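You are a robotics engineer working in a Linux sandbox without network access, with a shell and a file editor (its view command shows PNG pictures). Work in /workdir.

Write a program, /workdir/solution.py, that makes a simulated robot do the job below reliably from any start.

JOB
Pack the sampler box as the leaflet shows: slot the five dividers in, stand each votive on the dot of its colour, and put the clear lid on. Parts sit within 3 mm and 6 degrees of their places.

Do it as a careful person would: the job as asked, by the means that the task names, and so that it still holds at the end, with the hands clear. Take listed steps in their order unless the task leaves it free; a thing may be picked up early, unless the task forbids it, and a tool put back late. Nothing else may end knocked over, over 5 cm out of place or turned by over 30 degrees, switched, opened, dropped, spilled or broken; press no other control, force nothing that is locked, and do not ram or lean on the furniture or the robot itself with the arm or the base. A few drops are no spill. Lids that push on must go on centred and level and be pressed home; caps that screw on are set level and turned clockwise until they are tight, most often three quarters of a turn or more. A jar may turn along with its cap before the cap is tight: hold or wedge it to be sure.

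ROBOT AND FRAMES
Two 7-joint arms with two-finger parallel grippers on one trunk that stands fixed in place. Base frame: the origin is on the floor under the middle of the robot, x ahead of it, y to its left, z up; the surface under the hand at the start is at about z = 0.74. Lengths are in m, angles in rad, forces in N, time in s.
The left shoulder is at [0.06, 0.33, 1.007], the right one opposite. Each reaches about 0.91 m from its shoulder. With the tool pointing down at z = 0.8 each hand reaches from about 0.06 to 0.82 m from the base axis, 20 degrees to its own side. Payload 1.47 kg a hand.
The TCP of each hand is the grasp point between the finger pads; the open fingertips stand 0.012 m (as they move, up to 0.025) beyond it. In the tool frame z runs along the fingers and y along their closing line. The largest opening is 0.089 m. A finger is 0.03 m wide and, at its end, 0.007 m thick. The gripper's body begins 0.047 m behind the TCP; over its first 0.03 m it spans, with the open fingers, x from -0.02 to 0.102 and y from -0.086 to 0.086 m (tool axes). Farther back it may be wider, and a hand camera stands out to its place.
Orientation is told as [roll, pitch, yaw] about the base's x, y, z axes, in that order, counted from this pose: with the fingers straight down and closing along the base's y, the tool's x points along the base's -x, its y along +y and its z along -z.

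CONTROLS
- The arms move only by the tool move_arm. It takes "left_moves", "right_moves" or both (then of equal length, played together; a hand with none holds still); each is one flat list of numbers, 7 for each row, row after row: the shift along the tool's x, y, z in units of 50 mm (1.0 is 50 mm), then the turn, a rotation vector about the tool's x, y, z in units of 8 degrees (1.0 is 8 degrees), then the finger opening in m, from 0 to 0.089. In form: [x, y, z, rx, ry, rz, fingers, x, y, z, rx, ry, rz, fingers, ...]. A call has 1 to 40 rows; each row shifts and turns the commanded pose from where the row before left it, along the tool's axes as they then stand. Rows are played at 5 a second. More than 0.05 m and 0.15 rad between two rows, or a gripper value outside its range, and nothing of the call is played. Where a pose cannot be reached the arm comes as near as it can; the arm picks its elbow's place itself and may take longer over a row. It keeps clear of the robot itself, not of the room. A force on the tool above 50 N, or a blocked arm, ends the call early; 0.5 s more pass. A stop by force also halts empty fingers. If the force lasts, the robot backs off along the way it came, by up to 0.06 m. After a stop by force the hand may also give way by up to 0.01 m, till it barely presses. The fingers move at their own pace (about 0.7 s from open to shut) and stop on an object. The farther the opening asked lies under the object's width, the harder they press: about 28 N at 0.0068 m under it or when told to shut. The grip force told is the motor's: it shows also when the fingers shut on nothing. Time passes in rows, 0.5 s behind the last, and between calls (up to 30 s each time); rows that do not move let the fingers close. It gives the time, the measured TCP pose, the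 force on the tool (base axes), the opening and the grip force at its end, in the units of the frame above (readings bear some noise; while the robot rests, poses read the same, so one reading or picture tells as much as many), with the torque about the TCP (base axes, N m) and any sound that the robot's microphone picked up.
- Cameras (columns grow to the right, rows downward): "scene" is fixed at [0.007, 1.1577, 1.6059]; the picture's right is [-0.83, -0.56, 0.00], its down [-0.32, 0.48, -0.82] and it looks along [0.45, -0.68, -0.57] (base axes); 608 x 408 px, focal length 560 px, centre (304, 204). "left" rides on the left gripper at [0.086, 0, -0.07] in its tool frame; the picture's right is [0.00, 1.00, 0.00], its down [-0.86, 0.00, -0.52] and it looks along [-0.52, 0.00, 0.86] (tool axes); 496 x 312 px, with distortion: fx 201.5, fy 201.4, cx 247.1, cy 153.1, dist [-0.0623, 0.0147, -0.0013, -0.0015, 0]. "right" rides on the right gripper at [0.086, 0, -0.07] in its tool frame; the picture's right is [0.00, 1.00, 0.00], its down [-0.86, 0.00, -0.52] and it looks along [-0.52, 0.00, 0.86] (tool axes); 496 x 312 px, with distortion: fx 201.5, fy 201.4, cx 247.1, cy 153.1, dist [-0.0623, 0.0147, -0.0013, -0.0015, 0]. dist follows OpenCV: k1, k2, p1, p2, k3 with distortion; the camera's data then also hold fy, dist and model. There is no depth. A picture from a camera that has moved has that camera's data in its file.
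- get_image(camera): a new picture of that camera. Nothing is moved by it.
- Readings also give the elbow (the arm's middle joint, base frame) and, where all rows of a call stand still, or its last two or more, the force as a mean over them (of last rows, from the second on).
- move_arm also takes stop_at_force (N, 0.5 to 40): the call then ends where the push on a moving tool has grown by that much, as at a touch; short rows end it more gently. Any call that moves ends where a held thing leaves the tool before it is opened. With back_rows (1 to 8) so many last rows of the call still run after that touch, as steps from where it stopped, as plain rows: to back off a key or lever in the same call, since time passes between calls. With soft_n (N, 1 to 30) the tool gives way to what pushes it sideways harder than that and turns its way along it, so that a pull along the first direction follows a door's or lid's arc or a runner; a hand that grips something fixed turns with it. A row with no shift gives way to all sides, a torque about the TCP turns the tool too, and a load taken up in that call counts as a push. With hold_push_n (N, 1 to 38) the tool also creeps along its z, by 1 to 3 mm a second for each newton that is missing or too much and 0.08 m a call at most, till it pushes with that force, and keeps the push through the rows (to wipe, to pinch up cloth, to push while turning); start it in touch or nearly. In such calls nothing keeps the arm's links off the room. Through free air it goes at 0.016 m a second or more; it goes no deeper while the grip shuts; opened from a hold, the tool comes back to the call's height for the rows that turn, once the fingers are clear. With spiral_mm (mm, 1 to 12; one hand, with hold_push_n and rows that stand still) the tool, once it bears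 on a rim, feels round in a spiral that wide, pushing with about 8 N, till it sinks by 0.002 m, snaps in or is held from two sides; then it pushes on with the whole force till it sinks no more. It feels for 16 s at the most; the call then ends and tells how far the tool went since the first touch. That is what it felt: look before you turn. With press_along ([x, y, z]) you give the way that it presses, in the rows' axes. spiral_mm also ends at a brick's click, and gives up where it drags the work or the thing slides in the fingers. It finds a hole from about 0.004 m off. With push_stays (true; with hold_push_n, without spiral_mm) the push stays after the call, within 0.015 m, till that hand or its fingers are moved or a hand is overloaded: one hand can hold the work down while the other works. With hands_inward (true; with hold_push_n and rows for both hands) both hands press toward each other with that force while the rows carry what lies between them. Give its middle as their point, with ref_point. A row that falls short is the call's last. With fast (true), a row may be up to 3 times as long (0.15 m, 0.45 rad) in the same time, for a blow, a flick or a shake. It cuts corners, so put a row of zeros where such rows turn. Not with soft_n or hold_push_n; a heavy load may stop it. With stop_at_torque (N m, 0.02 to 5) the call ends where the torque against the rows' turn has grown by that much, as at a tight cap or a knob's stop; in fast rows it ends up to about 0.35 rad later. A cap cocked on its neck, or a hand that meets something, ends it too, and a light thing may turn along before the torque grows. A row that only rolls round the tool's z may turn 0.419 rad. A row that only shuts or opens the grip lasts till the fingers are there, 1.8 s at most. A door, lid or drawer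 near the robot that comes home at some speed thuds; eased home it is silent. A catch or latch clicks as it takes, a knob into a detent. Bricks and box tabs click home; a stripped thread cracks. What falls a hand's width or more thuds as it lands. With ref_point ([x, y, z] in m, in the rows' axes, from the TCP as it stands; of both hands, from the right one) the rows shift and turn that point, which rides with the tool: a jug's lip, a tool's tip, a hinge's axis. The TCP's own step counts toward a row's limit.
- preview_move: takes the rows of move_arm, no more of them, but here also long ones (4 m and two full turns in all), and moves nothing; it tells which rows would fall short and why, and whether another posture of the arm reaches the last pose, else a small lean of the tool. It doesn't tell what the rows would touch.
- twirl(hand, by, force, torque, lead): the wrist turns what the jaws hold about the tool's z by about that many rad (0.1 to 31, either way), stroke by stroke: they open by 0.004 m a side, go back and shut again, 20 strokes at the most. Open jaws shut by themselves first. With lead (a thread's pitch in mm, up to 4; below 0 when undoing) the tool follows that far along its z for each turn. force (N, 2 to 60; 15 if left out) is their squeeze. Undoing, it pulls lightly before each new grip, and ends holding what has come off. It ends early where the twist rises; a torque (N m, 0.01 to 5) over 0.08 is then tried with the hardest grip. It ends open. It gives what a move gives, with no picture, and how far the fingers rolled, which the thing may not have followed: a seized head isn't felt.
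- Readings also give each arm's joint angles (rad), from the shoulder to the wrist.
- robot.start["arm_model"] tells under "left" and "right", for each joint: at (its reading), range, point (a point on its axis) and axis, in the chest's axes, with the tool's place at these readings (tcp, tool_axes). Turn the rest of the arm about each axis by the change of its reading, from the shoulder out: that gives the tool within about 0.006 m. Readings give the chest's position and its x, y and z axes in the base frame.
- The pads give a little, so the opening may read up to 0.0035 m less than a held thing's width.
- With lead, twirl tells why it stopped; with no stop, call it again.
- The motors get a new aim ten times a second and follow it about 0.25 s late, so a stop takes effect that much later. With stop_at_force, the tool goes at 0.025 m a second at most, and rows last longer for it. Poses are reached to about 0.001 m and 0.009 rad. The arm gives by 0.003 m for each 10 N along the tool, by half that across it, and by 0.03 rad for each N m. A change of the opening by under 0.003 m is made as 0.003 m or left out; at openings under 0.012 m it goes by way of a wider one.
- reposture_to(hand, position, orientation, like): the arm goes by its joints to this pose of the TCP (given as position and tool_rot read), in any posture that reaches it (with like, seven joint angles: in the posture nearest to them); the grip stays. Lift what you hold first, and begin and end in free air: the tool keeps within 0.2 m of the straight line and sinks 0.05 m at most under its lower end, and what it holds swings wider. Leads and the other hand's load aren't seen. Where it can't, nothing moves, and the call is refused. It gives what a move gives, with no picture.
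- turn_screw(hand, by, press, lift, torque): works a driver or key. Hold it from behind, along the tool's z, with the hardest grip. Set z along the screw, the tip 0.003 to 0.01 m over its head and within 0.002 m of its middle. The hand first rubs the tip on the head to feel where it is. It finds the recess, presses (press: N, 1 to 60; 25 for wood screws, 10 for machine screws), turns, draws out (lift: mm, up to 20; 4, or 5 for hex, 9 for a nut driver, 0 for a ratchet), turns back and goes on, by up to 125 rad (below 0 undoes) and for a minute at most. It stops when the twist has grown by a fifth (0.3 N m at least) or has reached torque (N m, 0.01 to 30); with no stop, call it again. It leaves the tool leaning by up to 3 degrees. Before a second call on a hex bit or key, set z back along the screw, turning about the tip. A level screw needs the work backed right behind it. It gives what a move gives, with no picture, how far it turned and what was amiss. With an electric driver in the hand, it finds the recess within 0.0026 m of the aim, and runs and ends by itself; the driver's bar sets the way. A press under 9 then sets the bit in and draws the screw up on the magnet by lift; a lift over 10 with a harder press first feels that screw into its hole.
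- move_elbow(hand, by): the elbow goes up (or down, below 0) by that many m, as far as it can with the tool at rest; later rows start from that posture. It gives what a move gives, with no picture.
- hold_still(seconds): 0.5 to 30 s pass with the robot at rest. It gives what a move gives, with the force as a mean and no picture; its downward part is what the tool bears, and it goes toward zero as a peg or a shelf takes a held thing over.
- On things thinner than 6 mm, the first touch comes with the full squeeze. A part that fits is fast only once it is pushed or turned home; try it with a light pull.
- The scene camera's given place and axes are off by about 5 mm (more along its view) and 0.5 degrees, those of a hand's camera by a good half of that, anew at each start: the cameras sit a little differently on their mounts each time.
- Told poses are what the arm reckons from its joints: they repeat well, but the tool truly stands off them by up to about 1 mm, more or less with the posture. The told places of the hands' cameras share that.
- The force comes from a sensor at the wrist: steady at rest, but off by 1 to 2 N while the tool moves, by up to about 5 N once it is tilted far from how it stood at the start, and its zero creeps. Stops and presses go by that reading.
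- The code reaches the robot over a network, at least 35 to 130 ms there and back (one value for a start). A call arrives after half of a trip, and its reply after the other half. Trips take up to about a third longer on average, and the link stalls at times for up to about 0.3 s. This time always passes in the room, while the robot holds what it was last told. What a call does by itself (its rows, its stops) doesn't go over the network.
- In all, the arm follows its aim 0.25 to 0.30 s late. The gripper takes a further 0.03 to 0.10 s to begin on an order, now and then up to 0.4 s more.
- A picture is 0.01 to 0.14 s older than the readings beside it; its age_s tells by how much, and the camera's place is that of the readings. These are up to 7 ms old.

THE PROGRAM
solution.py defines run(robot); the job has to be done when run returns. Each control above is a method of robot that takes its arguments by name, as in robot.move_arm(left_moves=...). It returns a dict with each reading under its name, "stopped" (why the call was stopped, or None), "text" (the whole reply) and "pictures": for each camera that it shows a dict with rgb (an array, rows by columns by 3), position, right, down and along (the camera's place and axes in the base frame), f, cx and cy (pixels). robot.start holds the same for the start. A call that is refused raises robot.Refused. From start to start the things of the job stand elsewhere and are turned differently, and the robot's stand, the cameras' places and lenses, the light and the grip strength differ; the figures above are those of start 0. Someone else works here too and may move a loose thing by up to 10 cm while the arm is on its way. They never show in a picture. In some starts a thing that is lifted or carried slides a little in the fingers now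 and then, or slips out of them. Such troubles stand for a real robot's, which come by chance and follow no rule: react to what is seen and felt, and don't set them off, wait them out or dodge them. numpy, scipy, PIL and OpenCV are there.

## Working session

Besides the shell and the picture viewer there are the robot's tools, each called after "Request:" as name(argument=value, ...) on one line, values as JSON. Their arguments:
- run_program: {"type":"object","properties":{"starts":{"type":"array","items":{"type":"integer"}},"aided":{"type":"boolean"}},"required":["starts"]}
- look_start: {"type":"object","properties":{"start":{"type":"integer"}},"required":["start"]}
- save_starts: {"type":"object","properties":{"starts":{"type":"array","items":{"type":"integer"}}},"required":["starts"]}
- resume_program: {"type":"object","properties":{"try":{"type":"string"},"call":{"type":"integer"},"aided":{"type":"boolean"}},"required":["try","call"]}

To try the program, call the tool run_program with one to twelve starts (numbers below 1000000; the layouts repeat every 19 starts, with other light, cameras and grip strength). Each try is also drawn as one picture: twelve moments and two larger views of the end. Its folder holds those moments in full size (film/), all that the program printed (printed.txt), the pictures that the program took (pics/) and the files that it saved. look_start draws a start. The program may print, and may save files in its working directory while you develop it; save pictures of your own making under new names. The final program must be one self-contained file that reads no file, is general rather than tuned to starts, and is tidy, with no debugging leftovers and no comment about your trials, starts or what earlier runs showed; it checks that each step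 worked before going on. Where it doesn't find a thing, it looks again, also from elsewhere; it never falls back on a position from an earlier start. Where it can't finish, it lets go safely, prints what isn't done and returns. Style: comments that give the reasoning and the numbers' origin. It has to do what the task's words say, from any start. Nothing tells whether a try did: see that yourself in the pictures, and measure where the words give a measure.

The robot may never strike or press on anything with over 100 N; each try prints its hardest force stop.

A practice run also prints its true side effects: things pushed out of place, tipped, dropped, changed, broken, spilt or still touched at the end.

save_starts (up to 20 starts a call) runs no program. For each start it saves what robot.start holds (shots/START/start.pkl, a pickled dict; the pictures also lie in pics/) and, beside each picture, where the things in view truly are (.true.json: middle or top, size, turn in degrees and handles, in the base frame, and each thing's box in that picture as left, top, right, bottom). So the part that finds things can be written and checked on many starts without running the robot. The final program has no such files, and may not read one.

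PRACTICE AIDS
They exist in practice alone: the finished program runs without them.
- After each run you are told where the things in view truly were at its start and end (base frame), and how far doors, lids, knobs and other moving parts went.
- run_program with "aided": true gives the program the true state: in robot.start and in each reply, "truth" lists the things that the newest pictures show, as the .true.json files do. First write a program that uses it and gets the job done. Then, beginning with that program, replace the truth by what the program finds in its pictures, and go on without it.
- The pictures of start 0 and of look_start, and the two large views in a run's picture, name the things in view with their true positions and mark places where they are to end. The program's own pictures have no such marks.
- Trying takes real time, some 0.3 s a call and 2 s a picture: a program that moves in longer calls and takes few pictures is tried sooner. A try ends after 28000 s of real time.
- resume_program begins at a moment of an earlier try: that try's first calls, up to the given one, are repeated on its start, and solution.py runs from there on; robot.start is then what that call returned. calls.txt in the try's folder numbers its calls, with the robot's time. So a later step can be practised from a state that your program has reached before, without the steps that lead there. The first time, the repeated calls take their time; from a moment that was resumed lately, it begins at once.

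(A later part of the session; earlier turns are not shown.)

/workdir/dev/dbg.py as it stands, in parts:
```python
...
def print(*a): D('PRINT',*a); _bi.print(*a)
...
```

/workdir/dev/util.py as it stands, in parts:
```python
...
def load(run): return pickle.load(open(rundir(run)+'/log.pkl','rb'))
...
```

```bash
cd /workdir/dev; cat parts/60_scene.py; cat r.sh; cat util.py | head -80; cat fake.py
```

```text
# ------------------------------------------------------------ what is where: the scene
# Where to aim a wide view (x, y, twist) when something is sought. Together they cover
# the table from two or three sides; the first three show where the votives are laid out.
STATIONS = {"left": [(0.62, 0.22, 1.57), (0.62, 0.33, 0.0), (0.62, 0.40, -1.57), (0.42, 0.25, 0.0),
                     (0.45, 0.05, 1.0), (0.80, 0.50, 0.0), (0.45, 0.55, -1.0)],
            "right": [(0.58, -0.03, 1.57), (0.62, -0.27, -1.57), (0.62, -0.30, 0.0), (0.42, -0.15, 0.0),
                      (0.62, -0.30, 1.57), (0.45, -0.30, 0.0)]}
WHOLE_TABLE = ([0.22, -0.62], [1.0, 0.76])


class Scene:
    """Keeps track of the things on the table, and moves the arms about among them."""

    def __init__(self, robot):
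        self.left, self.right = self.arms = [Arm(robot, side, self.lane) for side in ("left", "right")]
        self.working = None       # the arm that is not parked
        self.box = self.lid = self.leaflet = None
        self.dividers = []        # (pose, length) of those not yet in the box
        self.votives = []         # those not yet on their dots
        self.bare = []            # places where the table's own top has been seen
        self.slotted = set()
        self.closed = False
        self.filled = {}          # cell index: its votive, in the box's frame

    @property
    def carrier(self):
        return next((arm for arm in self.arms if arm.load), None)

    @property
    def lid_in_hand(self):
        return bool(self.carrier and self.carrier.load.haze)

    @property
    def seated_lid(self):
        return self.box @ Pose((LEDGE + LID_HIGH) * UP)

    # ---- getting about
    def obstacles(self, but=None):
        if isinstance(but, Votive):       # a look may have renewed the list since
            but = self.votive_near(but.colour, but.middle, 0.02)
        clouds = [votive.cloud() for votive in self.votives + self.packed() if votive is not but]
        clouds += [block_cloud(pose, [-length / 2, -0.002, -DIVIDER_HIGH], [length / 2, 0.002, 0.0])
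                   for pose, length in self.dividers if pose is not but]
        if self.box:
            clouds.append(block_cloud(self.box, [*-BASE_HALF, TABLE], [*BASE_HALF, RIM]))
        if self.lid and self.lid is not but and not self.lid_in_hand:
            clouds.append(block_cloud(self.lid, [*-BASE_HALF, -LID_HIGH], [*BASE_HALF, 0.0]))
        if self.leaflet:
            clouds.append(leaflet_cloud(self.leaflet))
        return np.concatenate([np.zeros((0, 3)), *clouds])

    def packed(self):
        return [votive.moved(self.box) for votive in self.filled.values()]

    def parking_y(self, arm):
        """The right hand stays 0.33 m from the box's middle, so that the left has room at every cell."""
        return 0.58 if arm is self.left else min(self.box.p[1] if self.box else 0.0, 0.0) - 0.33

    def parking(self, arm):
        """The right arm parks with its upper arm upright, which keeps the elbow off the wall."""
        x, twist = (0.28, -0.8) if arm is self.left else (0.50, 0.0)
        return arm.posed([x, self.parking_y(arm), 1.02], twist)

    def lane(self, arm):
        """A hand, which reaches 0.104 m from its axis, keeps off the parked one and the wall.

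        The wall stands 0.62 m from where the box is laid out; 0.1 m are allowed for a moved box.
        """
        if arm is self.left:
            return self.parking_y(self.right) + 0.22, np.inf
        return min(self.box.p[1] - 0.41 if self.box else 0.0, -0.35), self.parking_y(self.left) - 0.22

    def park(self, arm):
        goal = self.parking(arm)
        with contextlib.suppress(FellShort):
            self.travel(arm, goal)
        arm.reposture(goal)

    def use(self, arm):
        """Only one arm is over the table at a time."""
        other = self.right if arm is self.left else self.left
        if other is self.working or abs(other.aim.p[1]) < abs(self.parking_y(other)) - 0.01:
            self.park(other)
        elif abs(arm.joints[2]) > 0.9 and not arm.load:       # the elbow has drifted
            self.park(arm)
        self.working = arm
        return arm

    def turning_place(self, arm, pose):
        """Where the hand may turn and go across: well short of the leaflet, and upright.

        A leaning tool would fold the arm on the way, so it is first swung in under the wrist.
        """
        upright = arm.lifted(arm.posed(pose.p - WRIST_BACK * pose.R[:, 2] * [1, 1, 0], arm.twist(pose)))
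        if pose.R[2, 2] > -0.85 and arm.reaches(upright):
            pose = upright
        limit = self.leaflet.p[0] - 0.12 if self.leaflet else np.inf
        return pose.shifted([min(limit - pose.p[0], 0.0), 0, 0])

    def travel(self, arm, goal):
        """Up, across and down to the goal."""
        across, turning = (goal.p - arm.aim.p)[:2], arm.aim.step_to(goal)[3:]
        if np.linalg.norm(across) < 0.015 and np.linalg.norm(turning) < 0.15:
            return arm.move(goal)
        ends = [arm.lifted(arm.aim), arm.lifted(goal)]
        arm.move(ends[0], *(self.turning_place(arm, pose) for pose in ends), ends[1], goal)

    def view_of(self, arm, target, distance, twist):
        """A picture of the target from about this side, or None if the arm can't get there."""
        if not arm.load:
            arm.opening = WIDE_OPEN
        room = Room(self.obstacles(), BOARD, arm.opening)
        for change in (0.0, 0.4, -0.4, 0.8, -0.8):
            pose = arm.viewpoint(np.array(target, float), distance, twist + change)
            if pose and room.gap(arm.lifted(pose)) >= Room.PLENTY:
                with contextlib.suppress(FellShort):      # a picture from nearby does as well
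                    self.travel(self.use(arm), arm.lifted(pose))
                return arm.look(LID_HAZE * self.closed)
        return None

    def nearer_arms(self, point):
        return sorted(self.arms, key=lambda arm: np.linalg.norm(point - arm.shoulder))

    def close_views(self, target, distance, twists):
        """Pictures of the target from these sides, one at a time."""
        arms = self.nearer_arms(target)
        arm = self.working if self.working and self.working.reaches(self.working.posed(target)) else arms[0]
        return filter(None, (self.view_of(arm, target, distance, twist) for twist in twists))

    def wide_views(self, arms):
        """Pictures from all stations of these arms, one at a time."""
        for arm in arms:
            yield from filter(None, (self.view_of(arm, [x, y, TABLE], 0.37, twist)
                                     for x, y, twist in STATIONS[arm.side]))

    # ---- the box
    def calibrate(self, arm):
        """Find the empty box, and measure the camera's mount on it from four sides."""
        wide, views = list(itertools.islice(self.wide_views([arm]), 1)), []
        self.box = next(map(search_box, wide), None) or self.box or self.seek_box()
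        # The arm's own error goes with its posture, so only views from one place are fitted.
        for twist, distance in ((2.0, 0.24), (0.7, 0.26), (-0.7, 0.20), (-1.9, 0.24)):
            views += filter(None, [self.view_of(arm, self.box @ (FLOOR * UP), distance, twist)])
        for guess in filter(None, map(search_box, views[::-1])):
            mount, box, fit = fit_mount(views, guess)
            D('mount', arm.side, np.round(fit.x[3:] * 1e3, 1), P(box), F(fit))
            if fit.support > 0.85 and fit.count > 850:            # one picture has about 340 points
                arm.mount, self.box = mount, box
                for view in wide:
                    view.camera = view.tool @ mount
                self.leaflet = self.leaflet or find_leaflet(wide + views)
                return
        self.box = None
        raise Trouble("the pictures of the box don't agree")

    def see_box(self, view, hidden=(), guess=None):
        """Measure the box in this view, which the hulls hidden partly cover. True if it shows."""
        guess = guess or self.box
        cover = [votive.hull() for votive in self.votives] + [*hidden]
        box, fit = fit_box(view.without(cover), guess, self.filled, self.slotted)
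        D('box', P(box), F(fit))
        if fit.support < 0.6 or fit.count < 25:
            return False
        self.box = box
        return True

    def seek_box(self):
        for view in self.wide_views([self.working] + [arm for arm in self.arms if arm is not self.working]):
            box = search_box(view, self.filled)
            if box and self.box and abs(wrap(box.yaw - self.box.yaw)) > np.pi / 2 and not self.filled:
                box = box @ Pose(R=turn_z(np.pi))
            if box and self.see_box(view, guess=box):
                return self.box
        raise Trouble("the box is nowhere to be seen")

    def find_box(self, view, hidden=()):
        """Measure the box, which may have been moved since it was last seen."""
        before = self.box
        if not self.see_box(view, hidden):
            box = search_box(view.without(hidden), self.filled)
            if box and abs(wrap(box.yaw - before.yaw)) > np.pi / 2:
                box = box @ Pose(R=turn_z(np.pi))
            if not (box and self.see_box(view, hidden, box)):
                self.seek_box()
                raise Trouble("the box had to be sought")
        if np.linalg.norm(self.box.p - before.p) > 0.008:
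            raise Trouble("the box has been moved")

    def in_box(self, point, margin=0.0):
        return self.box and np.all(np.abs(self.box.inverse() @ point)[:2] < BASE_HALF + margin)

    # ---- the dividers and the lid
    def loose_dividers(self, view, near):
        """The hints of standing dividers in this view, but for those that are slotted in."""
        slots = [slot_pose(self.box, index).inverse() for index in self.slotted]
        return [(pose, length) for pose, length in search_dividers(view, near)
                if not (self.in_box(pose.p) and any(abs((slot @ pose.p)[1]) < 0.008 for slot in slots))]

    def note_dividers(self, near):
        """One picture along the rack's slots tells the dividers' places, one across them their heights."""
        views = list(self.close_views(near, 0.28, (-1.57, 0.0)))
        self.dividers = []
        for view in views:
            for hint, length in self.loose_dividers(view, near):
                pose, fit = fit_standing_divider(views, view.camera.p, hint, length)
                D('divider', length, P(pose), F(fit))
                known = any(abs((old.inverse() @ pose.p)[1]) < 0.004 for old, _ in self.dividers)
                if fit.support > 0.75 and not known:
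                    self.dividers.append((pose, length))

    def find_divider(self, length):
        """A standing loose divider of this length, or None.

        First comes one that is stuck in the box, then one that stands higher than the
        others, then the farthest from the lid.
        """
        search = self.wide_views([self.right, self.left])
        while not any(size == length for _, size in self.dividers):
            wide = next(search, None)
            if wide is None:
                return None
            if hints := self.loose_dividers(wide, wide.on_level(wide.centre, BOARD)):
                self.note_dividers(np.median([pose.p for pose, _ in hints], axis=0))
        return min((pose for pose, size in self.dividers if size == length),
                   key=lambda pose: (not self.in_box(pose.p), pose.p[0] - 20 * pose.p[2]))

    def side_views(self, divider, distance, apart):
        """Pictures of a divider: one from square across it, one from this angle farther round."""
        across = wrap(self.working.twist(Pose(divider.p, divider.R @ TOOL_DOWN)) + np.pi / 2, np.pi)
        return self.close_views(divider.p, distance, (across, across - np.sign(across) * apart))

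    def find_fallen_divider(self, length):
        standing = [divider_hull(*item) for item in self.dividers]
        for wide in self.wide_views([self.right, self.left]):
            for strip, seen in face_hints(wide, Chart(*WHOLE_TABLE, 0.002), BOARD + RAIL_HIGH):
                if not (self.is_free_place(strip.p) or self.in_box(strip.p)):
                    continue
                views = [view.without(standing) for view in self.side_views(strip, 0.25, 2.4)]
                divider, fit = fit_fallen_divider(views or [wide], strip, seen, length)
                D('fallen', P(strip), round(seen, 3), P(divider), F(fit))
                if fit.support > 0.8 and fit.count > 60:          # one picture has 56 points
                    return divider
        raise Trouble("no divider of the next length is to be seen")

    def measure_lid(self, head):
        """Look at the knob from two sides, and from more if the lid's outline is not clear."""
        looks = []
        for view in self.close_views(head - HEAD_HEIGHT * UP, 0.21, (-1.3, 1.3, 0.0, -2.2)):
            looks.append((view, knob_hints(view, Chart(head - 0.13, head + 0.13, 0.002), head[2])[:3]))
            views, hints = zip(*looks[-2:])
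            # A lid that has fallen may lie askew on the rack, or with its knob 0.13 m up on the votives.
            points = [point for point, miss in (crossing(views, pair) for pair in itertools.product(*hints))
                      if len(views) == 2 and miss < 0.006 and 0.05 < point[2] - TABLE < 0.14]
            for most_tilt, point in itertools.product((0.0, np.radians(24)), points[:2]):
                lid, fit = search_lid(views, point, most_tilt)
                D('lid', P(lid), F(fit))
                if fit.support > 0.5:
                    return lid
        return None

    def find_lid(self):
        def hints():
            if self.lid:
                yield self.lid @ (HEAD_HEIGHT * UP)
            for view in self.wide_views([self.right, self.left]):
                places = knob_hints(view, Chart(*WHOLE_TABLE, 0.002), BOARD + LID_HIGH + HEAD_HEIGHT)
                yield from [place for place in places if self.is_free_place(place)][:2]
            yield self.seated_lid @ (HEAD_HEIGHT * UP)

        self.lid = next(filter(None, map(self.measure_lid, hints())), None)
        if not self.lid:
            raise Trouble("the lid is nowhere to be seen")

    # ---- the votives
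    def is_free_place(self, point):
        """Neither in the box nor on the leaflet, both of which bear coloured prints."""
        behind, across, _ = self.leaflet.inverse() @ point if self.leaflet else (-1, 0, 0)
        return not self.in_box(point) and not (behind > 0.01 and abs(across) < LEAFLET_WIDE / 2)

    def note_votives(self, view, chart, missing=None):
        """Bring the list of loose votives up to date in the part of the table that is charted.

        A votive of the missing colour may have fallen, so weaker signs of it are followed up.
        """
        def may_be_loose(hint):
            if hint.colour == missing and self.in_box(hint.middle):
                return not nearest_votive(self.packed(), missing, hint.middle, 0.03)
            return self.is_free_place(hint.middle)

        hints = list(filter(may_be_loose, votive_hints(view, chart, missing == "white")))
        kept = []
        for votive in self.votives + hints:
            if any(np.linalg.norm((votive.middle - other.middle)[:2]) < 0.028 for other in kept):
                continue
            clear = in_front(view, votive, self.votives + hints + self.packed())
            if not chart.holds(votive.middle) or np.mean(clear.sees(clear.project(votive.hull()))) < 0.6:
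                kept.append(votive)
                continue
            hinted = nearest_votive(hints, votive.colour, votive.middle, 0.02)
            if votive.upright and self.in_box(votive.middle) and abs(votive.foot[2] - FLOOR) < 0.001:
                fitted, fit = fit_top([clear], votive)        # its cell hides the rest
            else:
                fitted, fit = fit_votive([clear], votive, STANDING if votive.upright else KNOWN_TILT)
            fitted.sure = (fit.support > 0.72 and np.linalg.norm(view.camera.p - fitted.middle) < 0.28
                           and not colour_spills(clear, fitted))
            D('votive', V(fitted), F(fit), 'hinted' * bool(hinted), 'old' * (votive in self.votives))
            if fit.support > 0.55 and (fitted.sure or not votive.sure):
                kept.append(fitted)
            elif hinted or fit.support > 0.55:
                votive.sure &= fit.support > 0.4
                kept.append(votive)
        self.votives = kept

    def votive_near(self, colour, place, within):
        return nearest_votive(self.votives, colour, place, within)

    def votives_at(self, place):
        """The loose votives that leave no room for one to stand like this."""
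        return [votive for votive in self.votives
                if np.linalg.norm((votive.middle - place.middle)[:2]) < 2 * VOTIVE_RADIUS]

    def inspect(self, votive):
        """Look closely at a votive; if it doesn't stand, from more sides. None if it is none."""
        views = []
        for view in self.close_views(votive.middle, 0.19, (0.0, -1.2, 1.2)):
            self.note_votives(view, Chart(votive.middle - 0.14, votive.middle + 0.14, 0.0025))
            votive = self.votive_near(votive.colour, votive.middle, 0.03) or votive
            if votive.sure and votive.upright:
                return votive
            views.append(in_front(view, votive, self.votives + self.packed()))
        self.votives = [other for other in self.votives if other is not votive]
        if views:
            votive, fit = fit_any_votive(views, votive)
            D('inspected', V(votive), F(fit))
            if fit.support > 0.55:
                votive.sure = True        # a toppled votive may have given more than one hint
                self.votives = [other for other in self.votives
                                if np.linalg.norm(other.middle - votive.middle) > 0.028] + [votive]
                return votive
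        return None

    def find_votive(self, colour, goal):
        """A votive of this colour that has been seen closely; the one nearest to the goal."""
        search = ((view, missing) for missing in (None, colour) for view in self.wide_views(self.arms))
        for _ in range(60):
            votive = self.votive_near(colour, goal, np.inf)
            if votive and votive.sure:
                return votive
            if votive:
                self.inspect(votive)
                continue
            view, missing = next(search, (None, None))
            if view is None:
                break
            self.note_votives(view, Chart(*WHOLE_TABLE, 0.0025), missing)
        raise Trouble(f"no {colour} votive is to be seen")

    def bare_spots(self, arm, y=0.14, length=0.0):
        """Places on the bare table before the box and the boards, bare for this length along y."""
        middle = np.array([0.40, y, TABLE])
        view = self.view_of(arm, middle, 0.33, 0.0)
        if view is None:
            return []
        chart = Chart(middle - [0.09, 0.2, 0], middle + [0.15, 0.26, 0], 0.0025)
        self.note_votives(view, chart)
        pixels = view.project(chart.points(TABLE))
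        grey = view.sees(pixels) & (view.sample(view.saturation, pixels) < 0.2)
        grey &= view.sample(view.value, pixels) > 0.2
        room = ndimage.distance_transform_edt(np.pad(grey, 1))[1:-1, 1:-1] * chart.step
        room = ndimage.minimum_filter1d(room, round(length / chart.step) + 1)
        spots = chart.points(TABLE)[::12, ::12][room[::12, ::12] > 0.04]
        cloud = self.obstacles()[:, :2]
        gaps = [np.hypot(*np.maximum(np.abs(cloud - spot[:2]) - [0, length / 2], 0).T).min(initial=0.1)
                for spot in spots]
        order = np.argsort([0.2 * np.linalg.norm(spot - middle) - gap for spot, gap in zip(spots, gaps)])
        chosen = []
        for i in order:
            if gaps[i] > 0.045 and all(np.linalg.norm(spots[i] - other) > 0.055 for other in chosen):
                chosen.append(spots[i])
        self.bare += chosen
        return chosen[:8]


#!/bin/bash
# run a scratch script given on stdin inside dev/
cd /workdir/dev; cat > _s$$.py; OMP_NUM_THREADS=1 OPENBLAS_NUM_THREADS=1 python3 _s$$.py "$@"; rm -f _s$$.py
import sys,glob,pickle,json; sys.path.insert(0,'/workdir/dev')
from lib import *
from tile import tile
np.set_printoptions(suppress=True,linewidth=200,precision=4)
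CAM=dict(f=201.5,fy=201.4,cx=247.1,cy=153.1,dist=[-0.0623,0.0147,-0.0013,-0.0015,0])
def rundir(run): return sorted(glob.glob(f'/workdir/runs/{run}*'))[0]
def load(run): return pickle.load(open(rundir(run)+'/log.pkl','rb'))
def mk(l,mount=None): return View(dict(l.get('cam',CAM),rgb=l['rgb']),Pose(*l['tool']),Pose(*l['mount']) if mount is None else mount,l['width'],l['tint'])
def P(pose): return '(%.1f %.1f %.1f | %.2f %.2f %.2f)'%(*pose.p*1e3,*np.degrees(Rotation.from_matrix(pose.R).as_euler('xyz')))
def F(fit): return 'sup %.2f n %d'%(fit.support,fit.count)
def bgr(v,s=1): return cv2.resize(np.clip(v.rgb,0,255).astype(np.uint8)[...,::-1],None,fx=s,fy=s,interpolation=cv2.INTER_CUBIC)
def dots(im,v,pts,s,col=(0,0,255),r=1):
    for u in v.project(np.asarray(pts).reshape(-1,3)): cv2.circle(im,tuple(np.clip(np.round((u+.5)*s-.5),-999,9999).astype(int).tolist()),r,col,-1)
    return im
def ortho(v,frame,w,h,res):
    a,b=np.meshgrid((np.arange(int(w/res))+.5)*res-w/2,(np.arange(int(h/res))+.5)*res-h/2)
    return np.clip(v.sample(v.rgb,v.project(frame@np.dstack([a,-b,0*a])),cv2.INTER_CUBIC),0,255).astype(np.uint8)[...,::-1].copy()
NOM=Pose([0.0863,0,-0.0698],Rotation.from_euler('zyx',[90,-31.15,0],degrees=True).as_matrix())
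def old(l,m):
    cam=camera_pose(l['pic']); return View(l['pic'],cam@NOM.inverse(),NOM.nudged(m),0.089,np.ones(3))
def loads(n,pre=('009','010','011')):
    for p in pre:
        g=glob.glob(f'/workdir/runs/{p}_start{n}/log.pkl')
        if g: return pickle.load(open(g[0],'rb'))
def V(v): return '%s(%.1f %.1f %.1f | %.2f %.2f %.2f)%s'%(v.colour,*v.middle*1e3,*v.axis,'!'*bool(v.sure))
import lib
lib.P,lib.F,lib.V=P,F,V
lib.D=lambda *a:None
def loadr(run,n): return pickle.load(open(f'/workdir/runs/{run}_start{n}/log.pkl','rb'))
from t3 import *
class FakeRobot:
    def __init__(s,n=0):
        s.start=pickle.load(open(sorted(glob.glob('/workdir/shots/*/start.pkl'))[n],'rb'))
def job(n=0):
    j=Job(FakeRobot(n))
    for a in j.arms: a.aim=j.parking(a)
    return j
```

```bash
cd /workdir/runs/052_start546; python3 - <<'E'
import json,glob,cv2,numpy as np
fs=sorted(glob.glob('pics/*_left.png'))[-12:]
ims=[]
for f in fs:
    j=json.load(open(f[:-4]+'.json'))
    print(f,{k:(np.round(v,4).tolist() if isinstance(v,(list,float)) else v) for k,v in j.items() if k in('position','along','right')})
    im=cv2.imread(f); cv2.putText(im,f[5:8],(5,20),0,0.6,(0,0,255),2); ims.append(im)
cv2.imwrite('/workdir/v/f546.png',np.vstack([np.hstack(ims[i:i+3]) for i in range(0,12,3)]))
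E
cat /workdir/dev/parts/50_arm.py
```

```text
pics/437_left.png {'position': [0.8935, 0.2765, 0.9734], 'right': [-0.0673, -0.9977, -0.0021], 'along': [-0.1403, 0.0116, -0.99]}
pics/440_left.png {'position': [0.495, 0.0861, 1.0446], 'right': [-0.4847, -0.8747, -0.0023], 'along': [-0.4492, 0.2512, -0.8574]}
pics/442_left.png {'position': [0.7888, 0.2432, 0.8788], 'right': [-0.2766, 0.961, 0.0013], 'along': [0.9102, 0.2624, -0.3206]}
pics/445_left.png {'position': [0.894, 0.2765, 0.9726], 'right': [-0.0642, -0.9979, 0.0], 'along': [-0.1424, 0.0092, -0.9898]}
pics/448_left.png {'position': [0.4952, 0.0863, 1.0449], 'right': [-0.4868, -0.8735, -0.0018], 'along': [-0.4502, 0.2527, -0.8564]}
pics/451_left.png {'position': [0.7882, 0.2436, 0.8786], 'right': [-0.2745, 0.9616, 0.0004], 'along': [0.9113, 0.2602, -0.3193]}
pics/454_left.png {'position': [0.894, 0.2765, 0.9729], 'right': [-0.0631, -0.998, -0.0028], 'along': [-0.1429, 0.0118, -0.9897]}
pics/456_left.png {'position': [0.4952, 0.0855, 1.046], 'right': [-0.4868, -0.8735, -0.0033], 'along': [-0.4494, 0.2537, -0.8565]}
pics/458_left.png {'position': [0.7882, 0.2438, 0.8791], 'right': [-0.2776, 0.9607, -0.0011], 'along': [0.9081, 0.262, -0.3267]}
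pics/461_left.png {'position': [0.8938, 0.2772, 0.9727], 'right': [-0.0606, -0.9982, 0.0015], 'along': [-0.1413, 0.007, -0.99]}
pics/464_left.png {'position': [0.4953, 0.0856, 1.0437], 'right': [-0.4881, -0.8728, -0.0049], 'along': [-0.4484, 0.2556, -0.8565]}
pics/467_left.png {'position': [0.7883, 0.2447, 0.8786], 'right': [-0.2799, 0.9601, -0.0011], 'along': [0.9092, 0.2647, -0.3214]}
# -------------------------------------------------------------------------- motion
# From the arm's model: the lengths from shoulder to elbow and on to the wrist, the angle
# by which the forearm's axis dips under that second line, and where the wrist's middle
# lies from the TCP. Of the full span of 0.649 m the last 15 mm are left unused, since an
# arm that is almost straight is slow and coarse.
UPPER_ARM, FOREARM, FOREARM_DIP = 0.2977, 0.3512, 0.2225
WRIST_BACK, WRIST_SIDE, ARM_SPAN = 0.247, 0.076, 0.634
# The last joint ends at 3.05 rad, and beyond 2.45 rad the arm swings its elbow out
# to spare it, which could bring the forearm to the wall beside the table.
MOST_TWIST = 2.45
# That wall stands as near as y = -0.51, and the elbow's housing reaches 0.1 m from its middle.
ELBOW_LIMIT = -0.37
POST_GAP = 0.21                   # an elbow nearer to the base axis meets the post between the shoulders
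NEAREST = 0.27                    # and so may the camera of a hand whose x is less than this
OVER_ALL = BOARD + VOTIVE_HIGH + WICK + 0.010     # what is carried passes above this height
CARRY_HEIGHT = TABLE + 0.135      # the TCP's least height on the way; it also gives a good view


class Load:
    """What a hand holds: its pose or Votive and its corners, both in the tool's frame.

    widths are the openings between which the fingers may come to rest on it.
    """

    def __init__(self, hold, hull, widths, haze=0.0):
        self.hold, self.hull, self.widths, self.haze = hold, hull, widths, haze
        self.taken_at = None      # the tool's pose when it was taken
        self.troubles = 0         # how often something has gone wrong with it in this grip


class Arm:
    """One arm with its camera.

    The tool's orientation is planned as a lean from the vertical and a twist about
    it. Twist 0 has the camera on the side away from the shoulder, which is the middle
    of the last joint's range; paths never twist through the half turn. lane(arm) gives
    the range of y in which the hand and the wrist have to stay.
    """

    def __init__(self, robot, side, lane):
        self.robot, self.side, self.lane = robot, side, lane
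        start = robot.start
        model = start["arm_model"][side]
        chest = Pose(start["chest position"], np.array(start["chest axes"]).T)
        self.shoulder = chest @ model["point"][0]
        self.first_joint_sense = np.sign(model["axis"][0][2])
        self.last_joint_sense = -np.sign(np.dot(model["axis"][6], model["tool_axes"][2]))
        self.reading = start
        self.slides = []          # how far along its view from TOLD_MOUNT each picture was told
        self.aim = self.tool_at(start["pictures"][side])      # the commanded pose, from which rows count
        self.opening = WIDE_OPEN
        self.mount, self.tint = TOLD_MOUNT, None      # both are measured in the first pictures
        self.load = None
        self.unreached = []       # poses of which the arm has fallen short
        self.miss = np.zeros(3)   # how far from their aim it tends to stand votives, in the tool's axes

    @property
    def pose(self):
        turned = Rotation.from_euler("xyz", self.reading[self.side + "_tool_rot"])
        return Pose(self.reading[self.side + "_position"], turned.as_matrix() @ TOOL_DOWN)

    @property
    def width(self):
        return self.reading[self.side + "_grip_width"]

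    @property
    def force(self):
        return np.array(self.reading[self.side + "_force"])

    @property
    def joints(self):
        return self.reading[self.side + "_joint angles"]

    def tool_at(self, picture):
        """The tool's pose by the camera's told place, which has less noise than the tool's reading.

        That place may lie some mm along the view from TOLD_MOUNT; the readings tell how far.
        """
        camera = camera_pose(picture)
        self.slides.append(((self.pose @ TOLD_MOUNT).inverse() @ camera.p)[2])
        return camera @ Pose(-np.median(self.slides) * UP) @ TOLD_MOUNT.inverse()

    def bearing(self, point):
        return np.arctan2(point[1] - self.shoulder[1], point[0] - self.shoulder[0])

    def posed(self, point, twist=0.0, lean=0.0):
        """The tool at a point with this twist, leaning away from the shoulder."""
        bearing = self.bearing(point)
        return Pose(point, turn(lean * heading(bearing - np.pi / 2))
                    @ turn_z(bearing + np.pi + twist) @ TOOL_DOWN)

    def posture(self, pose):
        """With the elbow up: the span from shoulder to wrist, the wrist's bend, the twist, the elbow."""
        along = pose.R[:, 2]
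        flange = forearm = pose.p - WRIST_BACK * along - self.shoulder
        for _ in range(4):
            side = unit(forearm - along * (forearm @ along))
            wrist = flange - WRIST_SIDE * side
            span, out = np.linalg.norm(wrist), unit(wrist)
            cosine = (span ** 2 + FOREARM ** 2 - UPPER_ARM ** 2) / (2 * span * FOREARM)
            dip, down = np.arccos(np.clip(cosine, -1, 1)), -unit(UP - out * out[2])
            forearm = np.cos(dip + FOREARM_DIP) * out + np.sin(dip + FOREARM_DIP) * down
        twist = np.arctan2(np.cross(pose.R[:, 0], side) @ along, pose.R[:, 0] @ side)
        bend = np.arccos(np.clip(forearm @ along, -1, 1)) * np.sign(side @ out)
        return span, bend, twist, self.shoulder + wrist - FOREARM * (np.cos(dip) * out + np.sin(dip) * down)

    def twist(self, pose):
        return self.posture(pose)[2]

    def elbow_aside(self):
        """How far the elbow stands from where it would be at its highest."""
        return np.linalg.norm(self.reading[self.side + "_elbow"] - self.posture(self.pose)[3])

    def reaches(self, pose):
        low, high = self.lane(self)
        hand = (pose.p, pose @ (-WRIST_BACK * UP))
        if pose.p[0] < NEAREST or not all(low < point[1] < high for point in hand):
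            return False
        # A wrist that is nearly straight swings wildly for a small turn of the tool.
        span, bend, twist, elbow = self.posture(pose)
        return (0.22 < span < ARM_SPAN and bend > 0.35 and abs(twist) < MOST_TWIST
                and elbow[1] > ELBOW_LIMIT and np.linalg.norm(elbow[:2]) > POST_GAP
                and not any(np.linalg.norm(pose.step_to(other) / np.repeat([0.05, 0.5], 3)) < 1
                            for other in self.unreached))

    def handier(self, place, hold):
        """This place for a held thing or the same turned by half a turn, whichever suits the arm."""
        def cost(pose):
            tool = pose @ hold.inverse()
            as_now = tool.R[:, 0] @ self.aim.R[:, 0] > 0.99
            return abs(self.twist(tool)) + 10 * (not self.reaches(tool)) - as_now

        return min(place, place @ Pose(R=turn_z(np.pi)), key=cost)

    def path(self, start, goal, step, turn_step):
        """Poses along a straight line, with the twist kept within the last joint's range."""
        twist0, twist1 = self.twist(start), self.twist(goal)
        lean0, lean1 = (Rotation.from_matrix(turn_between(-UP, pose.R[:, 2])).as_rotvec()
                        for pose in (start, goal))
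        joint = self.last_joint_sense * self.joints[6]
        if start is self.aim:
            twist0 = joint + wrap(twist0 - joint)
        yaw0, yaw1 = (Pose(R=turn(-lean) @ pose.R).yaw for pose, lean in ((start, lean0), (goal, lean1)))
        swing = twist1 - twist0 + wrap(yaw1 - yaw0 - twist1 + twist0)
        size = max(np.linalg.norm(goal.p - start.p) / step,
                   (abs(swing) + np.linalg.norm(lean1 - lean0)) / turn_step)
        # Starting and ending at half speed keeps the load from jerking in the fingers.
        pace = np.r_[0.5, np.ones(int(size)), 0.5] if size > 0.5 else np.ones(1)
        return [Pose(start.p + share * (goal.p - start.p),
                     turn(lean0 + share * (lean1 - lean0)) @ turn_z(yaw0 + share * swing)
                     @ turn_z(np.pi) @ TOOL_DOWN)
                for share in np.cumsum(pace) / pace.sum()]

    def play(self, poses, **options):
        """Send the poses as rows. Gives the reason if the call was stopped."""
        for first in range(0, len(poses), 40):
            way, rows = [self.aim, *poses[first:first + 40]], []
            for step in map(Pose.step_to, way, way[1:]):
                rows += map(float, [*step[:3] / 0.05, *step[3:] / np.radians(8), self.opening])
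            try:
                self.reading = self.robot.move_arm(**{self.side + "_moves": rows}, **options)
            except self.robot.Refused as refusal:
                raise Trouble(f"the {self.side} arm refused: {refusal}") from refusal
            self.aim = way[-1]
            if self.reading["stopped"] or "out of reach" in self.reading["text"]:
                self.aim = self.pose  # as the robot itself does then
                return self.reading["stopped"] or "a pose is out of reach"
            # The pose is reached in steps of 1 mm, so only part of a miss is a true offset;
            # under a push it is the arm giving way.
            if np.linalg.norm(self.force) < 4:
                self.aim = self.aim.nudged(0.3 * self.aim.step_to(self.pose))
        return None

    def check_stop(self, stopped, goal):
        if self.reading["stopped"]:
            raise Trouble(f"the {self.side} arm: {stopped}")
        if stopped:
            self.unreached.append(goal)
            raise FellShort(f"the {self.side} arm: {stopped}")

    def move(self, *goals, step=0.04, turn_step=0.14):
        """Go through free air by way of these poses and come to rest.

        Near the post the arm swings its elbow aside, and would keep it so all the way to
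        the wall. While it is aside, the way is gone in short legs and the elbow raised.
        """
        poses = [self.aim]
        for goal in goals:
            poses += self.path(poses[-1], goal, step, turn_step)
        poses = poses[1:]
        while len(poses) > 10 and self.elbow_aside() > 0.05:
            with contextlib.suppress(self.robot.Refused):
                self.reading = self.robot.move_elbow(hand=self.side, by=0.2)
                D('  elbow', self.side, np.round(self.reading[self.side + '_elbow'], 2), np.round(self.joints, 1), 'aside %.2f' % self.elbow_aside(), self.reading['time_s'], P(self.aim.inverse() @ self.pose))
            if self.elbow_aside() > 0.05:
                self.check_stop(self.play(poses[:6]), goals[-1])
                poses = poses[6:]
        self.check_stop(self.play(poses + poses[-1:]), goals[-1])

    def reposture(self, goal):
        """Go by the joints to a high pose, into the plain posture with the elbow up.

        Left to itself the elbow drifts, and the first joint may then run into its end.
        """
        like = [self.first_joint_sense * self.bearing(goal.p), 0.2, 0.0, 1.7, 0.0, 1.2,
                self.last_joint_sense * self.twist(goal)]
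        try:
            self.reading = self.robot.reposture_to(
                hand=self.side, position=goal.p.tolist(), like=[float(q) for q in like],
                orientation=Rotation.from_matrix(goal.R @ TOOL_DOWN).as_euler("xyz").tolist())
        except self.robot.Refused:
            return self.move(goal)
        self.aim = self.pose if self.reading["stopped"] else goal

    def lifted(self, pose):
        """The pose raised till the gripper and its load pass over everything on the table."""
        corners = [gripper_corners(self.opening)] + ([self.load.hull] if self.load else [])
        lowest = (pose @ np.concatenate(corners))[:, 2].min()
        return pose.shifted(UP * max(0.0, CARRY_HEIGHT - pose.p[2], OVER_ALL - lowest))

    def feel(self, goal, force, step=0.005):
        """Go slowly toward the goal. True if something was met on the way."""
        stopped = self.play(self.path(self.aim, goal, step, 0.03), stop_at_force=force)
        if stopped and "as was asked" not in stopped:
            self.check_stop(stopped, goal)
        return bool(stopped)

    def grip(self, opening):
        self.opening = opening
        self.play([self.aim] * 2)
        return self.width

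    def check_load(self):
        if self.width < self.load.widths[0]:
            raise Trouble("the part slipped out of the fingers")

    def look(self, haze=0.0):
        picture = self.robot.get_image(camera=self.side)["pictures"][self.side]
        haze = self.load.haze if self.load else haze
        view = View(picture, self.tool_at(picture), self.mount, self.width, self.tint, haze)
        self.tint = view.tint
        return view

    def viewpoint(self, target, distance, twist, lean=0.0, slant=0.35):
        """A pose that shows the target, slant rad from the tool's z toward the fingers.

        The fingers hide what lies beyond 0.65 rad. The tool leans more if it has to.
        """
        for extra in np.arange(0, 0.9, 0.05):
            axes = self.posed(target, twist, lean + extra).R
            ray = axes @ [-np.sin(slant), 0, np.cos(slant)]
            pose = Pose(target - distance * ray - axes @ self.mount.p, axes)
            if pose.p[2] < CARRY_HEIGHT:
                pose = pose.shifted(ray * (CARRY_HEIGHT - pose.p[2]) / ray[2])
            if self.reaches(pose):
                return pose
        return None
```

View /workdir/v/f546.png

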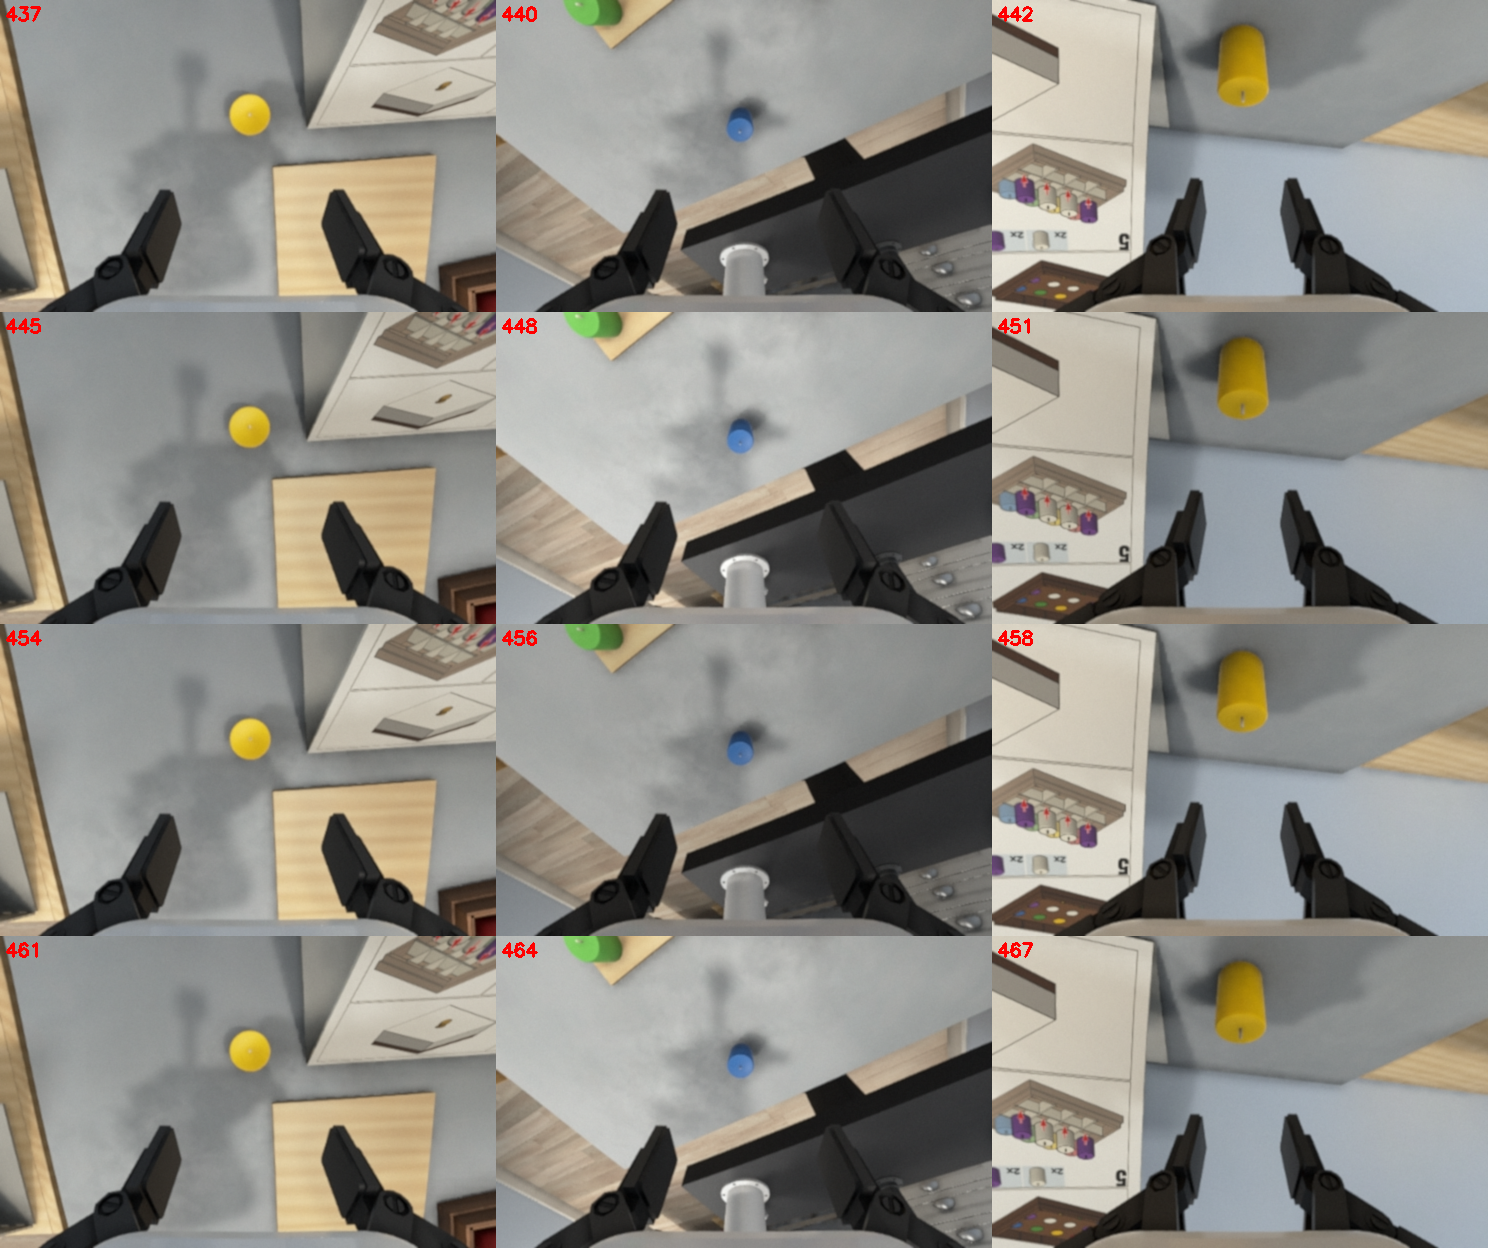

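```bash
cd /workdir/dev; cat t3.py | head -30; cat lib.py | head -20; grep -n "class Room" -A48 parts/*.py | head -90; grep -n "def leaflet_cloud" -A14 parts/*.py;  grep -n "def find_leaflet" -A40 parts/*.py; grep -n -i "leaflet" /workdir/runs/050_start508/dbg.txt | head
```

```text
from util import *
def tv(l): return [Votive('x',t['centre']) for t in l['truth'] if t['name']=='votive']
def tbox(L):
    for l in L[::-1]:
        for t in l['truth']:
            if 'box' in t['name']: return flat_pose(*t['centre'][:2],np.radians(t['yaw']%180))
"""Pack the votive sampler: five dividers, twelve votives, the clear lid.

Everything is found with the two hand cameras. A rough place comes from colours or
bright lines; a model of the thing's edges is then fitted to the pictures. Before a
part is set in, one picture shows both the part in the fingers and the box, so that
the errors of the arm and of the camera's mount cancel. Every step is looked at
afterwards, and the next step is chosen from what is seen.

Lengths are in m and angles in rad, in the base frame unless a comment says otherwise.
"""
import collections
import contextlib
import copy
import itertools

import cv2
import numpy as np
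from scipy import ndimage
from scipy.spatial.transform import Rotation

parts/10_head.py:200:class Room:
parts/10_head.py-201-    """Measures the gripper's gap to a cloud of points and a level floor; below 0 they overlap."""
parts/10_head.py-202-
parts/10_head.py-203-    PLENTY = 0.012
parts/10_head.py-204-
parts/10_head.py-205-    def __init__(self, cloud, floor, opening):
parts/10_head.py-206-        self.cloud, self.floor = cloud, floor
parts/10_head.py-207-        self.blocks, self.corners = gripper_blocks(opening), gripper_corners(opening)
parts/10_head.py-208-        self.low, self.high = self.corners.min(0) - self.PLENTY, self.corners.max(0) + self.PLENTY
parts/10_head.py-209-
parts/10_head.py-210-    def gap(self, tool):
parts/10_head.py-211-        points = tool.inverse() @ self.cloud
parts/10_head.py-212-        points = points[np.all((points > self.low) & (points < self.high), axis=1)][:, None]
parts/10_head.py-213-        beyond = np.maximum(self.blocks[:, 0] - points, points - self.blocks[:, 1])
parts/10_head.py-214-        gaps = np.linalg.norm(np.maximum(beyond, 0), axis=2) + np.minimum(beyond.max(2), 0)
parts/10_head.py-215-        return min(gaps.min(initial=self.PLENTY), (tool @ self.corners)[:, 2].min() - self.floor)
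parts/10_head.py-216-
parts/10_head.py-217-
parts/10_head.py-218-def block_cloud(pose, low, high):
parts/10_head.py-219-    """Points 6 mm apart on the top and the sides of a block."""
parts/10_head.py-220-    ticks = [np.linspace(a, b, int((b - a) / 0.006) + 2) for a, b in zip(low, high)]
parts/10_head.py-221-    grid = np.stack(np.meshgrid(*ticks), -1).reshape(-1, 3)
parts/10_head.py-222-    return pose @ grid[np.any(grid[:, :2] == low[:2], axis=1) | np.any(grid == high, axis=1)]
parts/10_head.py-223-
parts/10_head.py-224-
parts/45_lid.py:27:def leaflet_cloud(foot):
parts/45_lid.py-28-    """Points on the wedge that bears the leaflet: its sloping face and its two sides."""
parts/45_lid.py-29-    half = LEAFLET_WIDE / 2 + 0.004
parts/45_lid.py-30-    across, up = (grid.ravel() for grid in np.meshgrid(np.linspace(-half, half, 61),
parts/45_lid.py-31-                                                       np.linspace(0, LEAFLET_HIGH, 43)))
parts/45_lid.py-32-    face = np.c_[up * np.cos(LEAFLET_SLOPE), across, up * np.sin(LEAFLET_SLOPE)]
parts/45_lid.py-33-    sides = [face[np.abs(across) == half] * [1, 1, share] for share in np.linspace(0, 0.9, 10)]
parts/45_lid.py-34-    return foot @ np.concatenate([face, *sides])
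parts/45_lid.py-35-
parts/45_lid.py-36-
parts/45_lid.py-37-def lid_hull(lid):
parts/45_lid.py-38-    """lid is the middle of the top face, with x along the lid."""
parts/45_lid.py-39-    return lid @ block_corners([*-BASE_HALF, -LID_HIGH], [*BASE_HALF, 0.0])
parts/45_lid.py-40-
parts/45_lid.py-41-
parts/45_lid.py:2:def find_leaflet(views):
parts/45_lid.py-3-    """The middle of the leaflet's lower edge, with x pointing into it, or None."""
parts/45_lid.py-4-    chart = Chart([0.55, -0.5], [1.1, 0.6], 0.003)
parts/45_lid.py-5-    rise = seen_by = 0
parts/45_lid.py-6-    for view in views:
parts/45_lid.py-7-        pixels = view.project(chart.points(TABLE))
parts/45_lid.py-8-        light = np.log(view.sample(view.balanced.min(2), pixels) + 0.05)
parts/45_lid.py-9-        seen = cv2.erode(np.float32(view.sees(pixels)), np.ones((9, 1)), borderValue=0)
parts/45_lid.py-10-        # Paper is paler than the table. The lightest of the ground before a point is
parts/45_lid.py-11-        # taken, since a printed line is no step.
parts/45_lid.py-12-        ground = np.max([np.roll(light, rows, 0) for rows in (1, 2, 3)], axis=0)
parts/45_lid.py-13-        paper = np.roll(view.sample(view.saturation, pixels) < 0.12, -1, 0)
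parts/45_lid.py-14-        rise += np.float32(np.clip((np.roll(light, -1, 0) - ground) / 0.2, 0, 1) * paper * seen)
parts/45_lid.py-15-        seen_by += seen
parts/45_lid.py-16-    rise /= np.maximum(seen_by, 1)
parts/45_lid.py-17-    best, foot = 0.45, None       # the share of the edge that must show
parts/45_lid.py-18-    for yaw in np.radians(np.arange(-20, 20.5, 1.0)):
parts/45_lid.py-19-        along = np.linspace(-0.5, 0.5, 57)[:, None] * LEAFLET_WIDE * heading(yaw + np.pi / 2)
parts/45_lid.py-20-        score = sum(chart.shifted(rise, by) for by in along) / len(along)
parts/45_lid.py-21-        if score.max() > best:
parts/45_lid.py-22-            best = score.max()
parts/45_lid.py-23-            foot = flat_pose(*chart.xy[np.unravel_index(score.argmax(), score.shape)], yaw, TABLE)
parts/45_lid.py-24-    return foot
parts/45_lid.py-25-
parts/45_lid.py-26-
parts/45_lid.py-27-def leaflet_cloud(foot):
parts/45_lid.py-28-    """Points on the wedge that bears the leaflet: its sloping face and its two sides."""
parts/45_lid.py-29-    half = LEAFLET_WIDE / 2 + 0.004
parts/45_lid.py-30-    across, up = (grid.ravel() for grid in np.meshgrid(np.linspace(-half, half, 61),
parts/45_lid.py-31-                                                       np.linspace(0, LEAFLET_HIGH, 43)))
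parts/45_lid.py-32-    face = np.c_[up * np.cos(LEAFLET_SLOPE), across, up * np.sin(LEAFLET_SLOPE)]
parts/45_lid.py-33-    sides = [face[np.abs(across) == half] * [1, 1, share] for share in np.linspace(0, 0.9, 10)]
parts/45_lid.py-34-    return foot @ np.concatenate([face, *sides])
parts/45_lid.py-35-
parts/45_lid.py-36-
parts/45_lid.py-37-def lid_hull(lid):
parts/45_lid.py-38-    """lid is the middle of the top face, with x along the lid."""
parts/45_lid.py-39-    return lid @ block_corners([*-BASE_HALF, -LID_HIGH], [*BASE_HALF, 0.0])
parts/45_lid.py-40-
parts/45_lid.py-41-
parts/45_lid.py-42-def knob_hull(lid):
```

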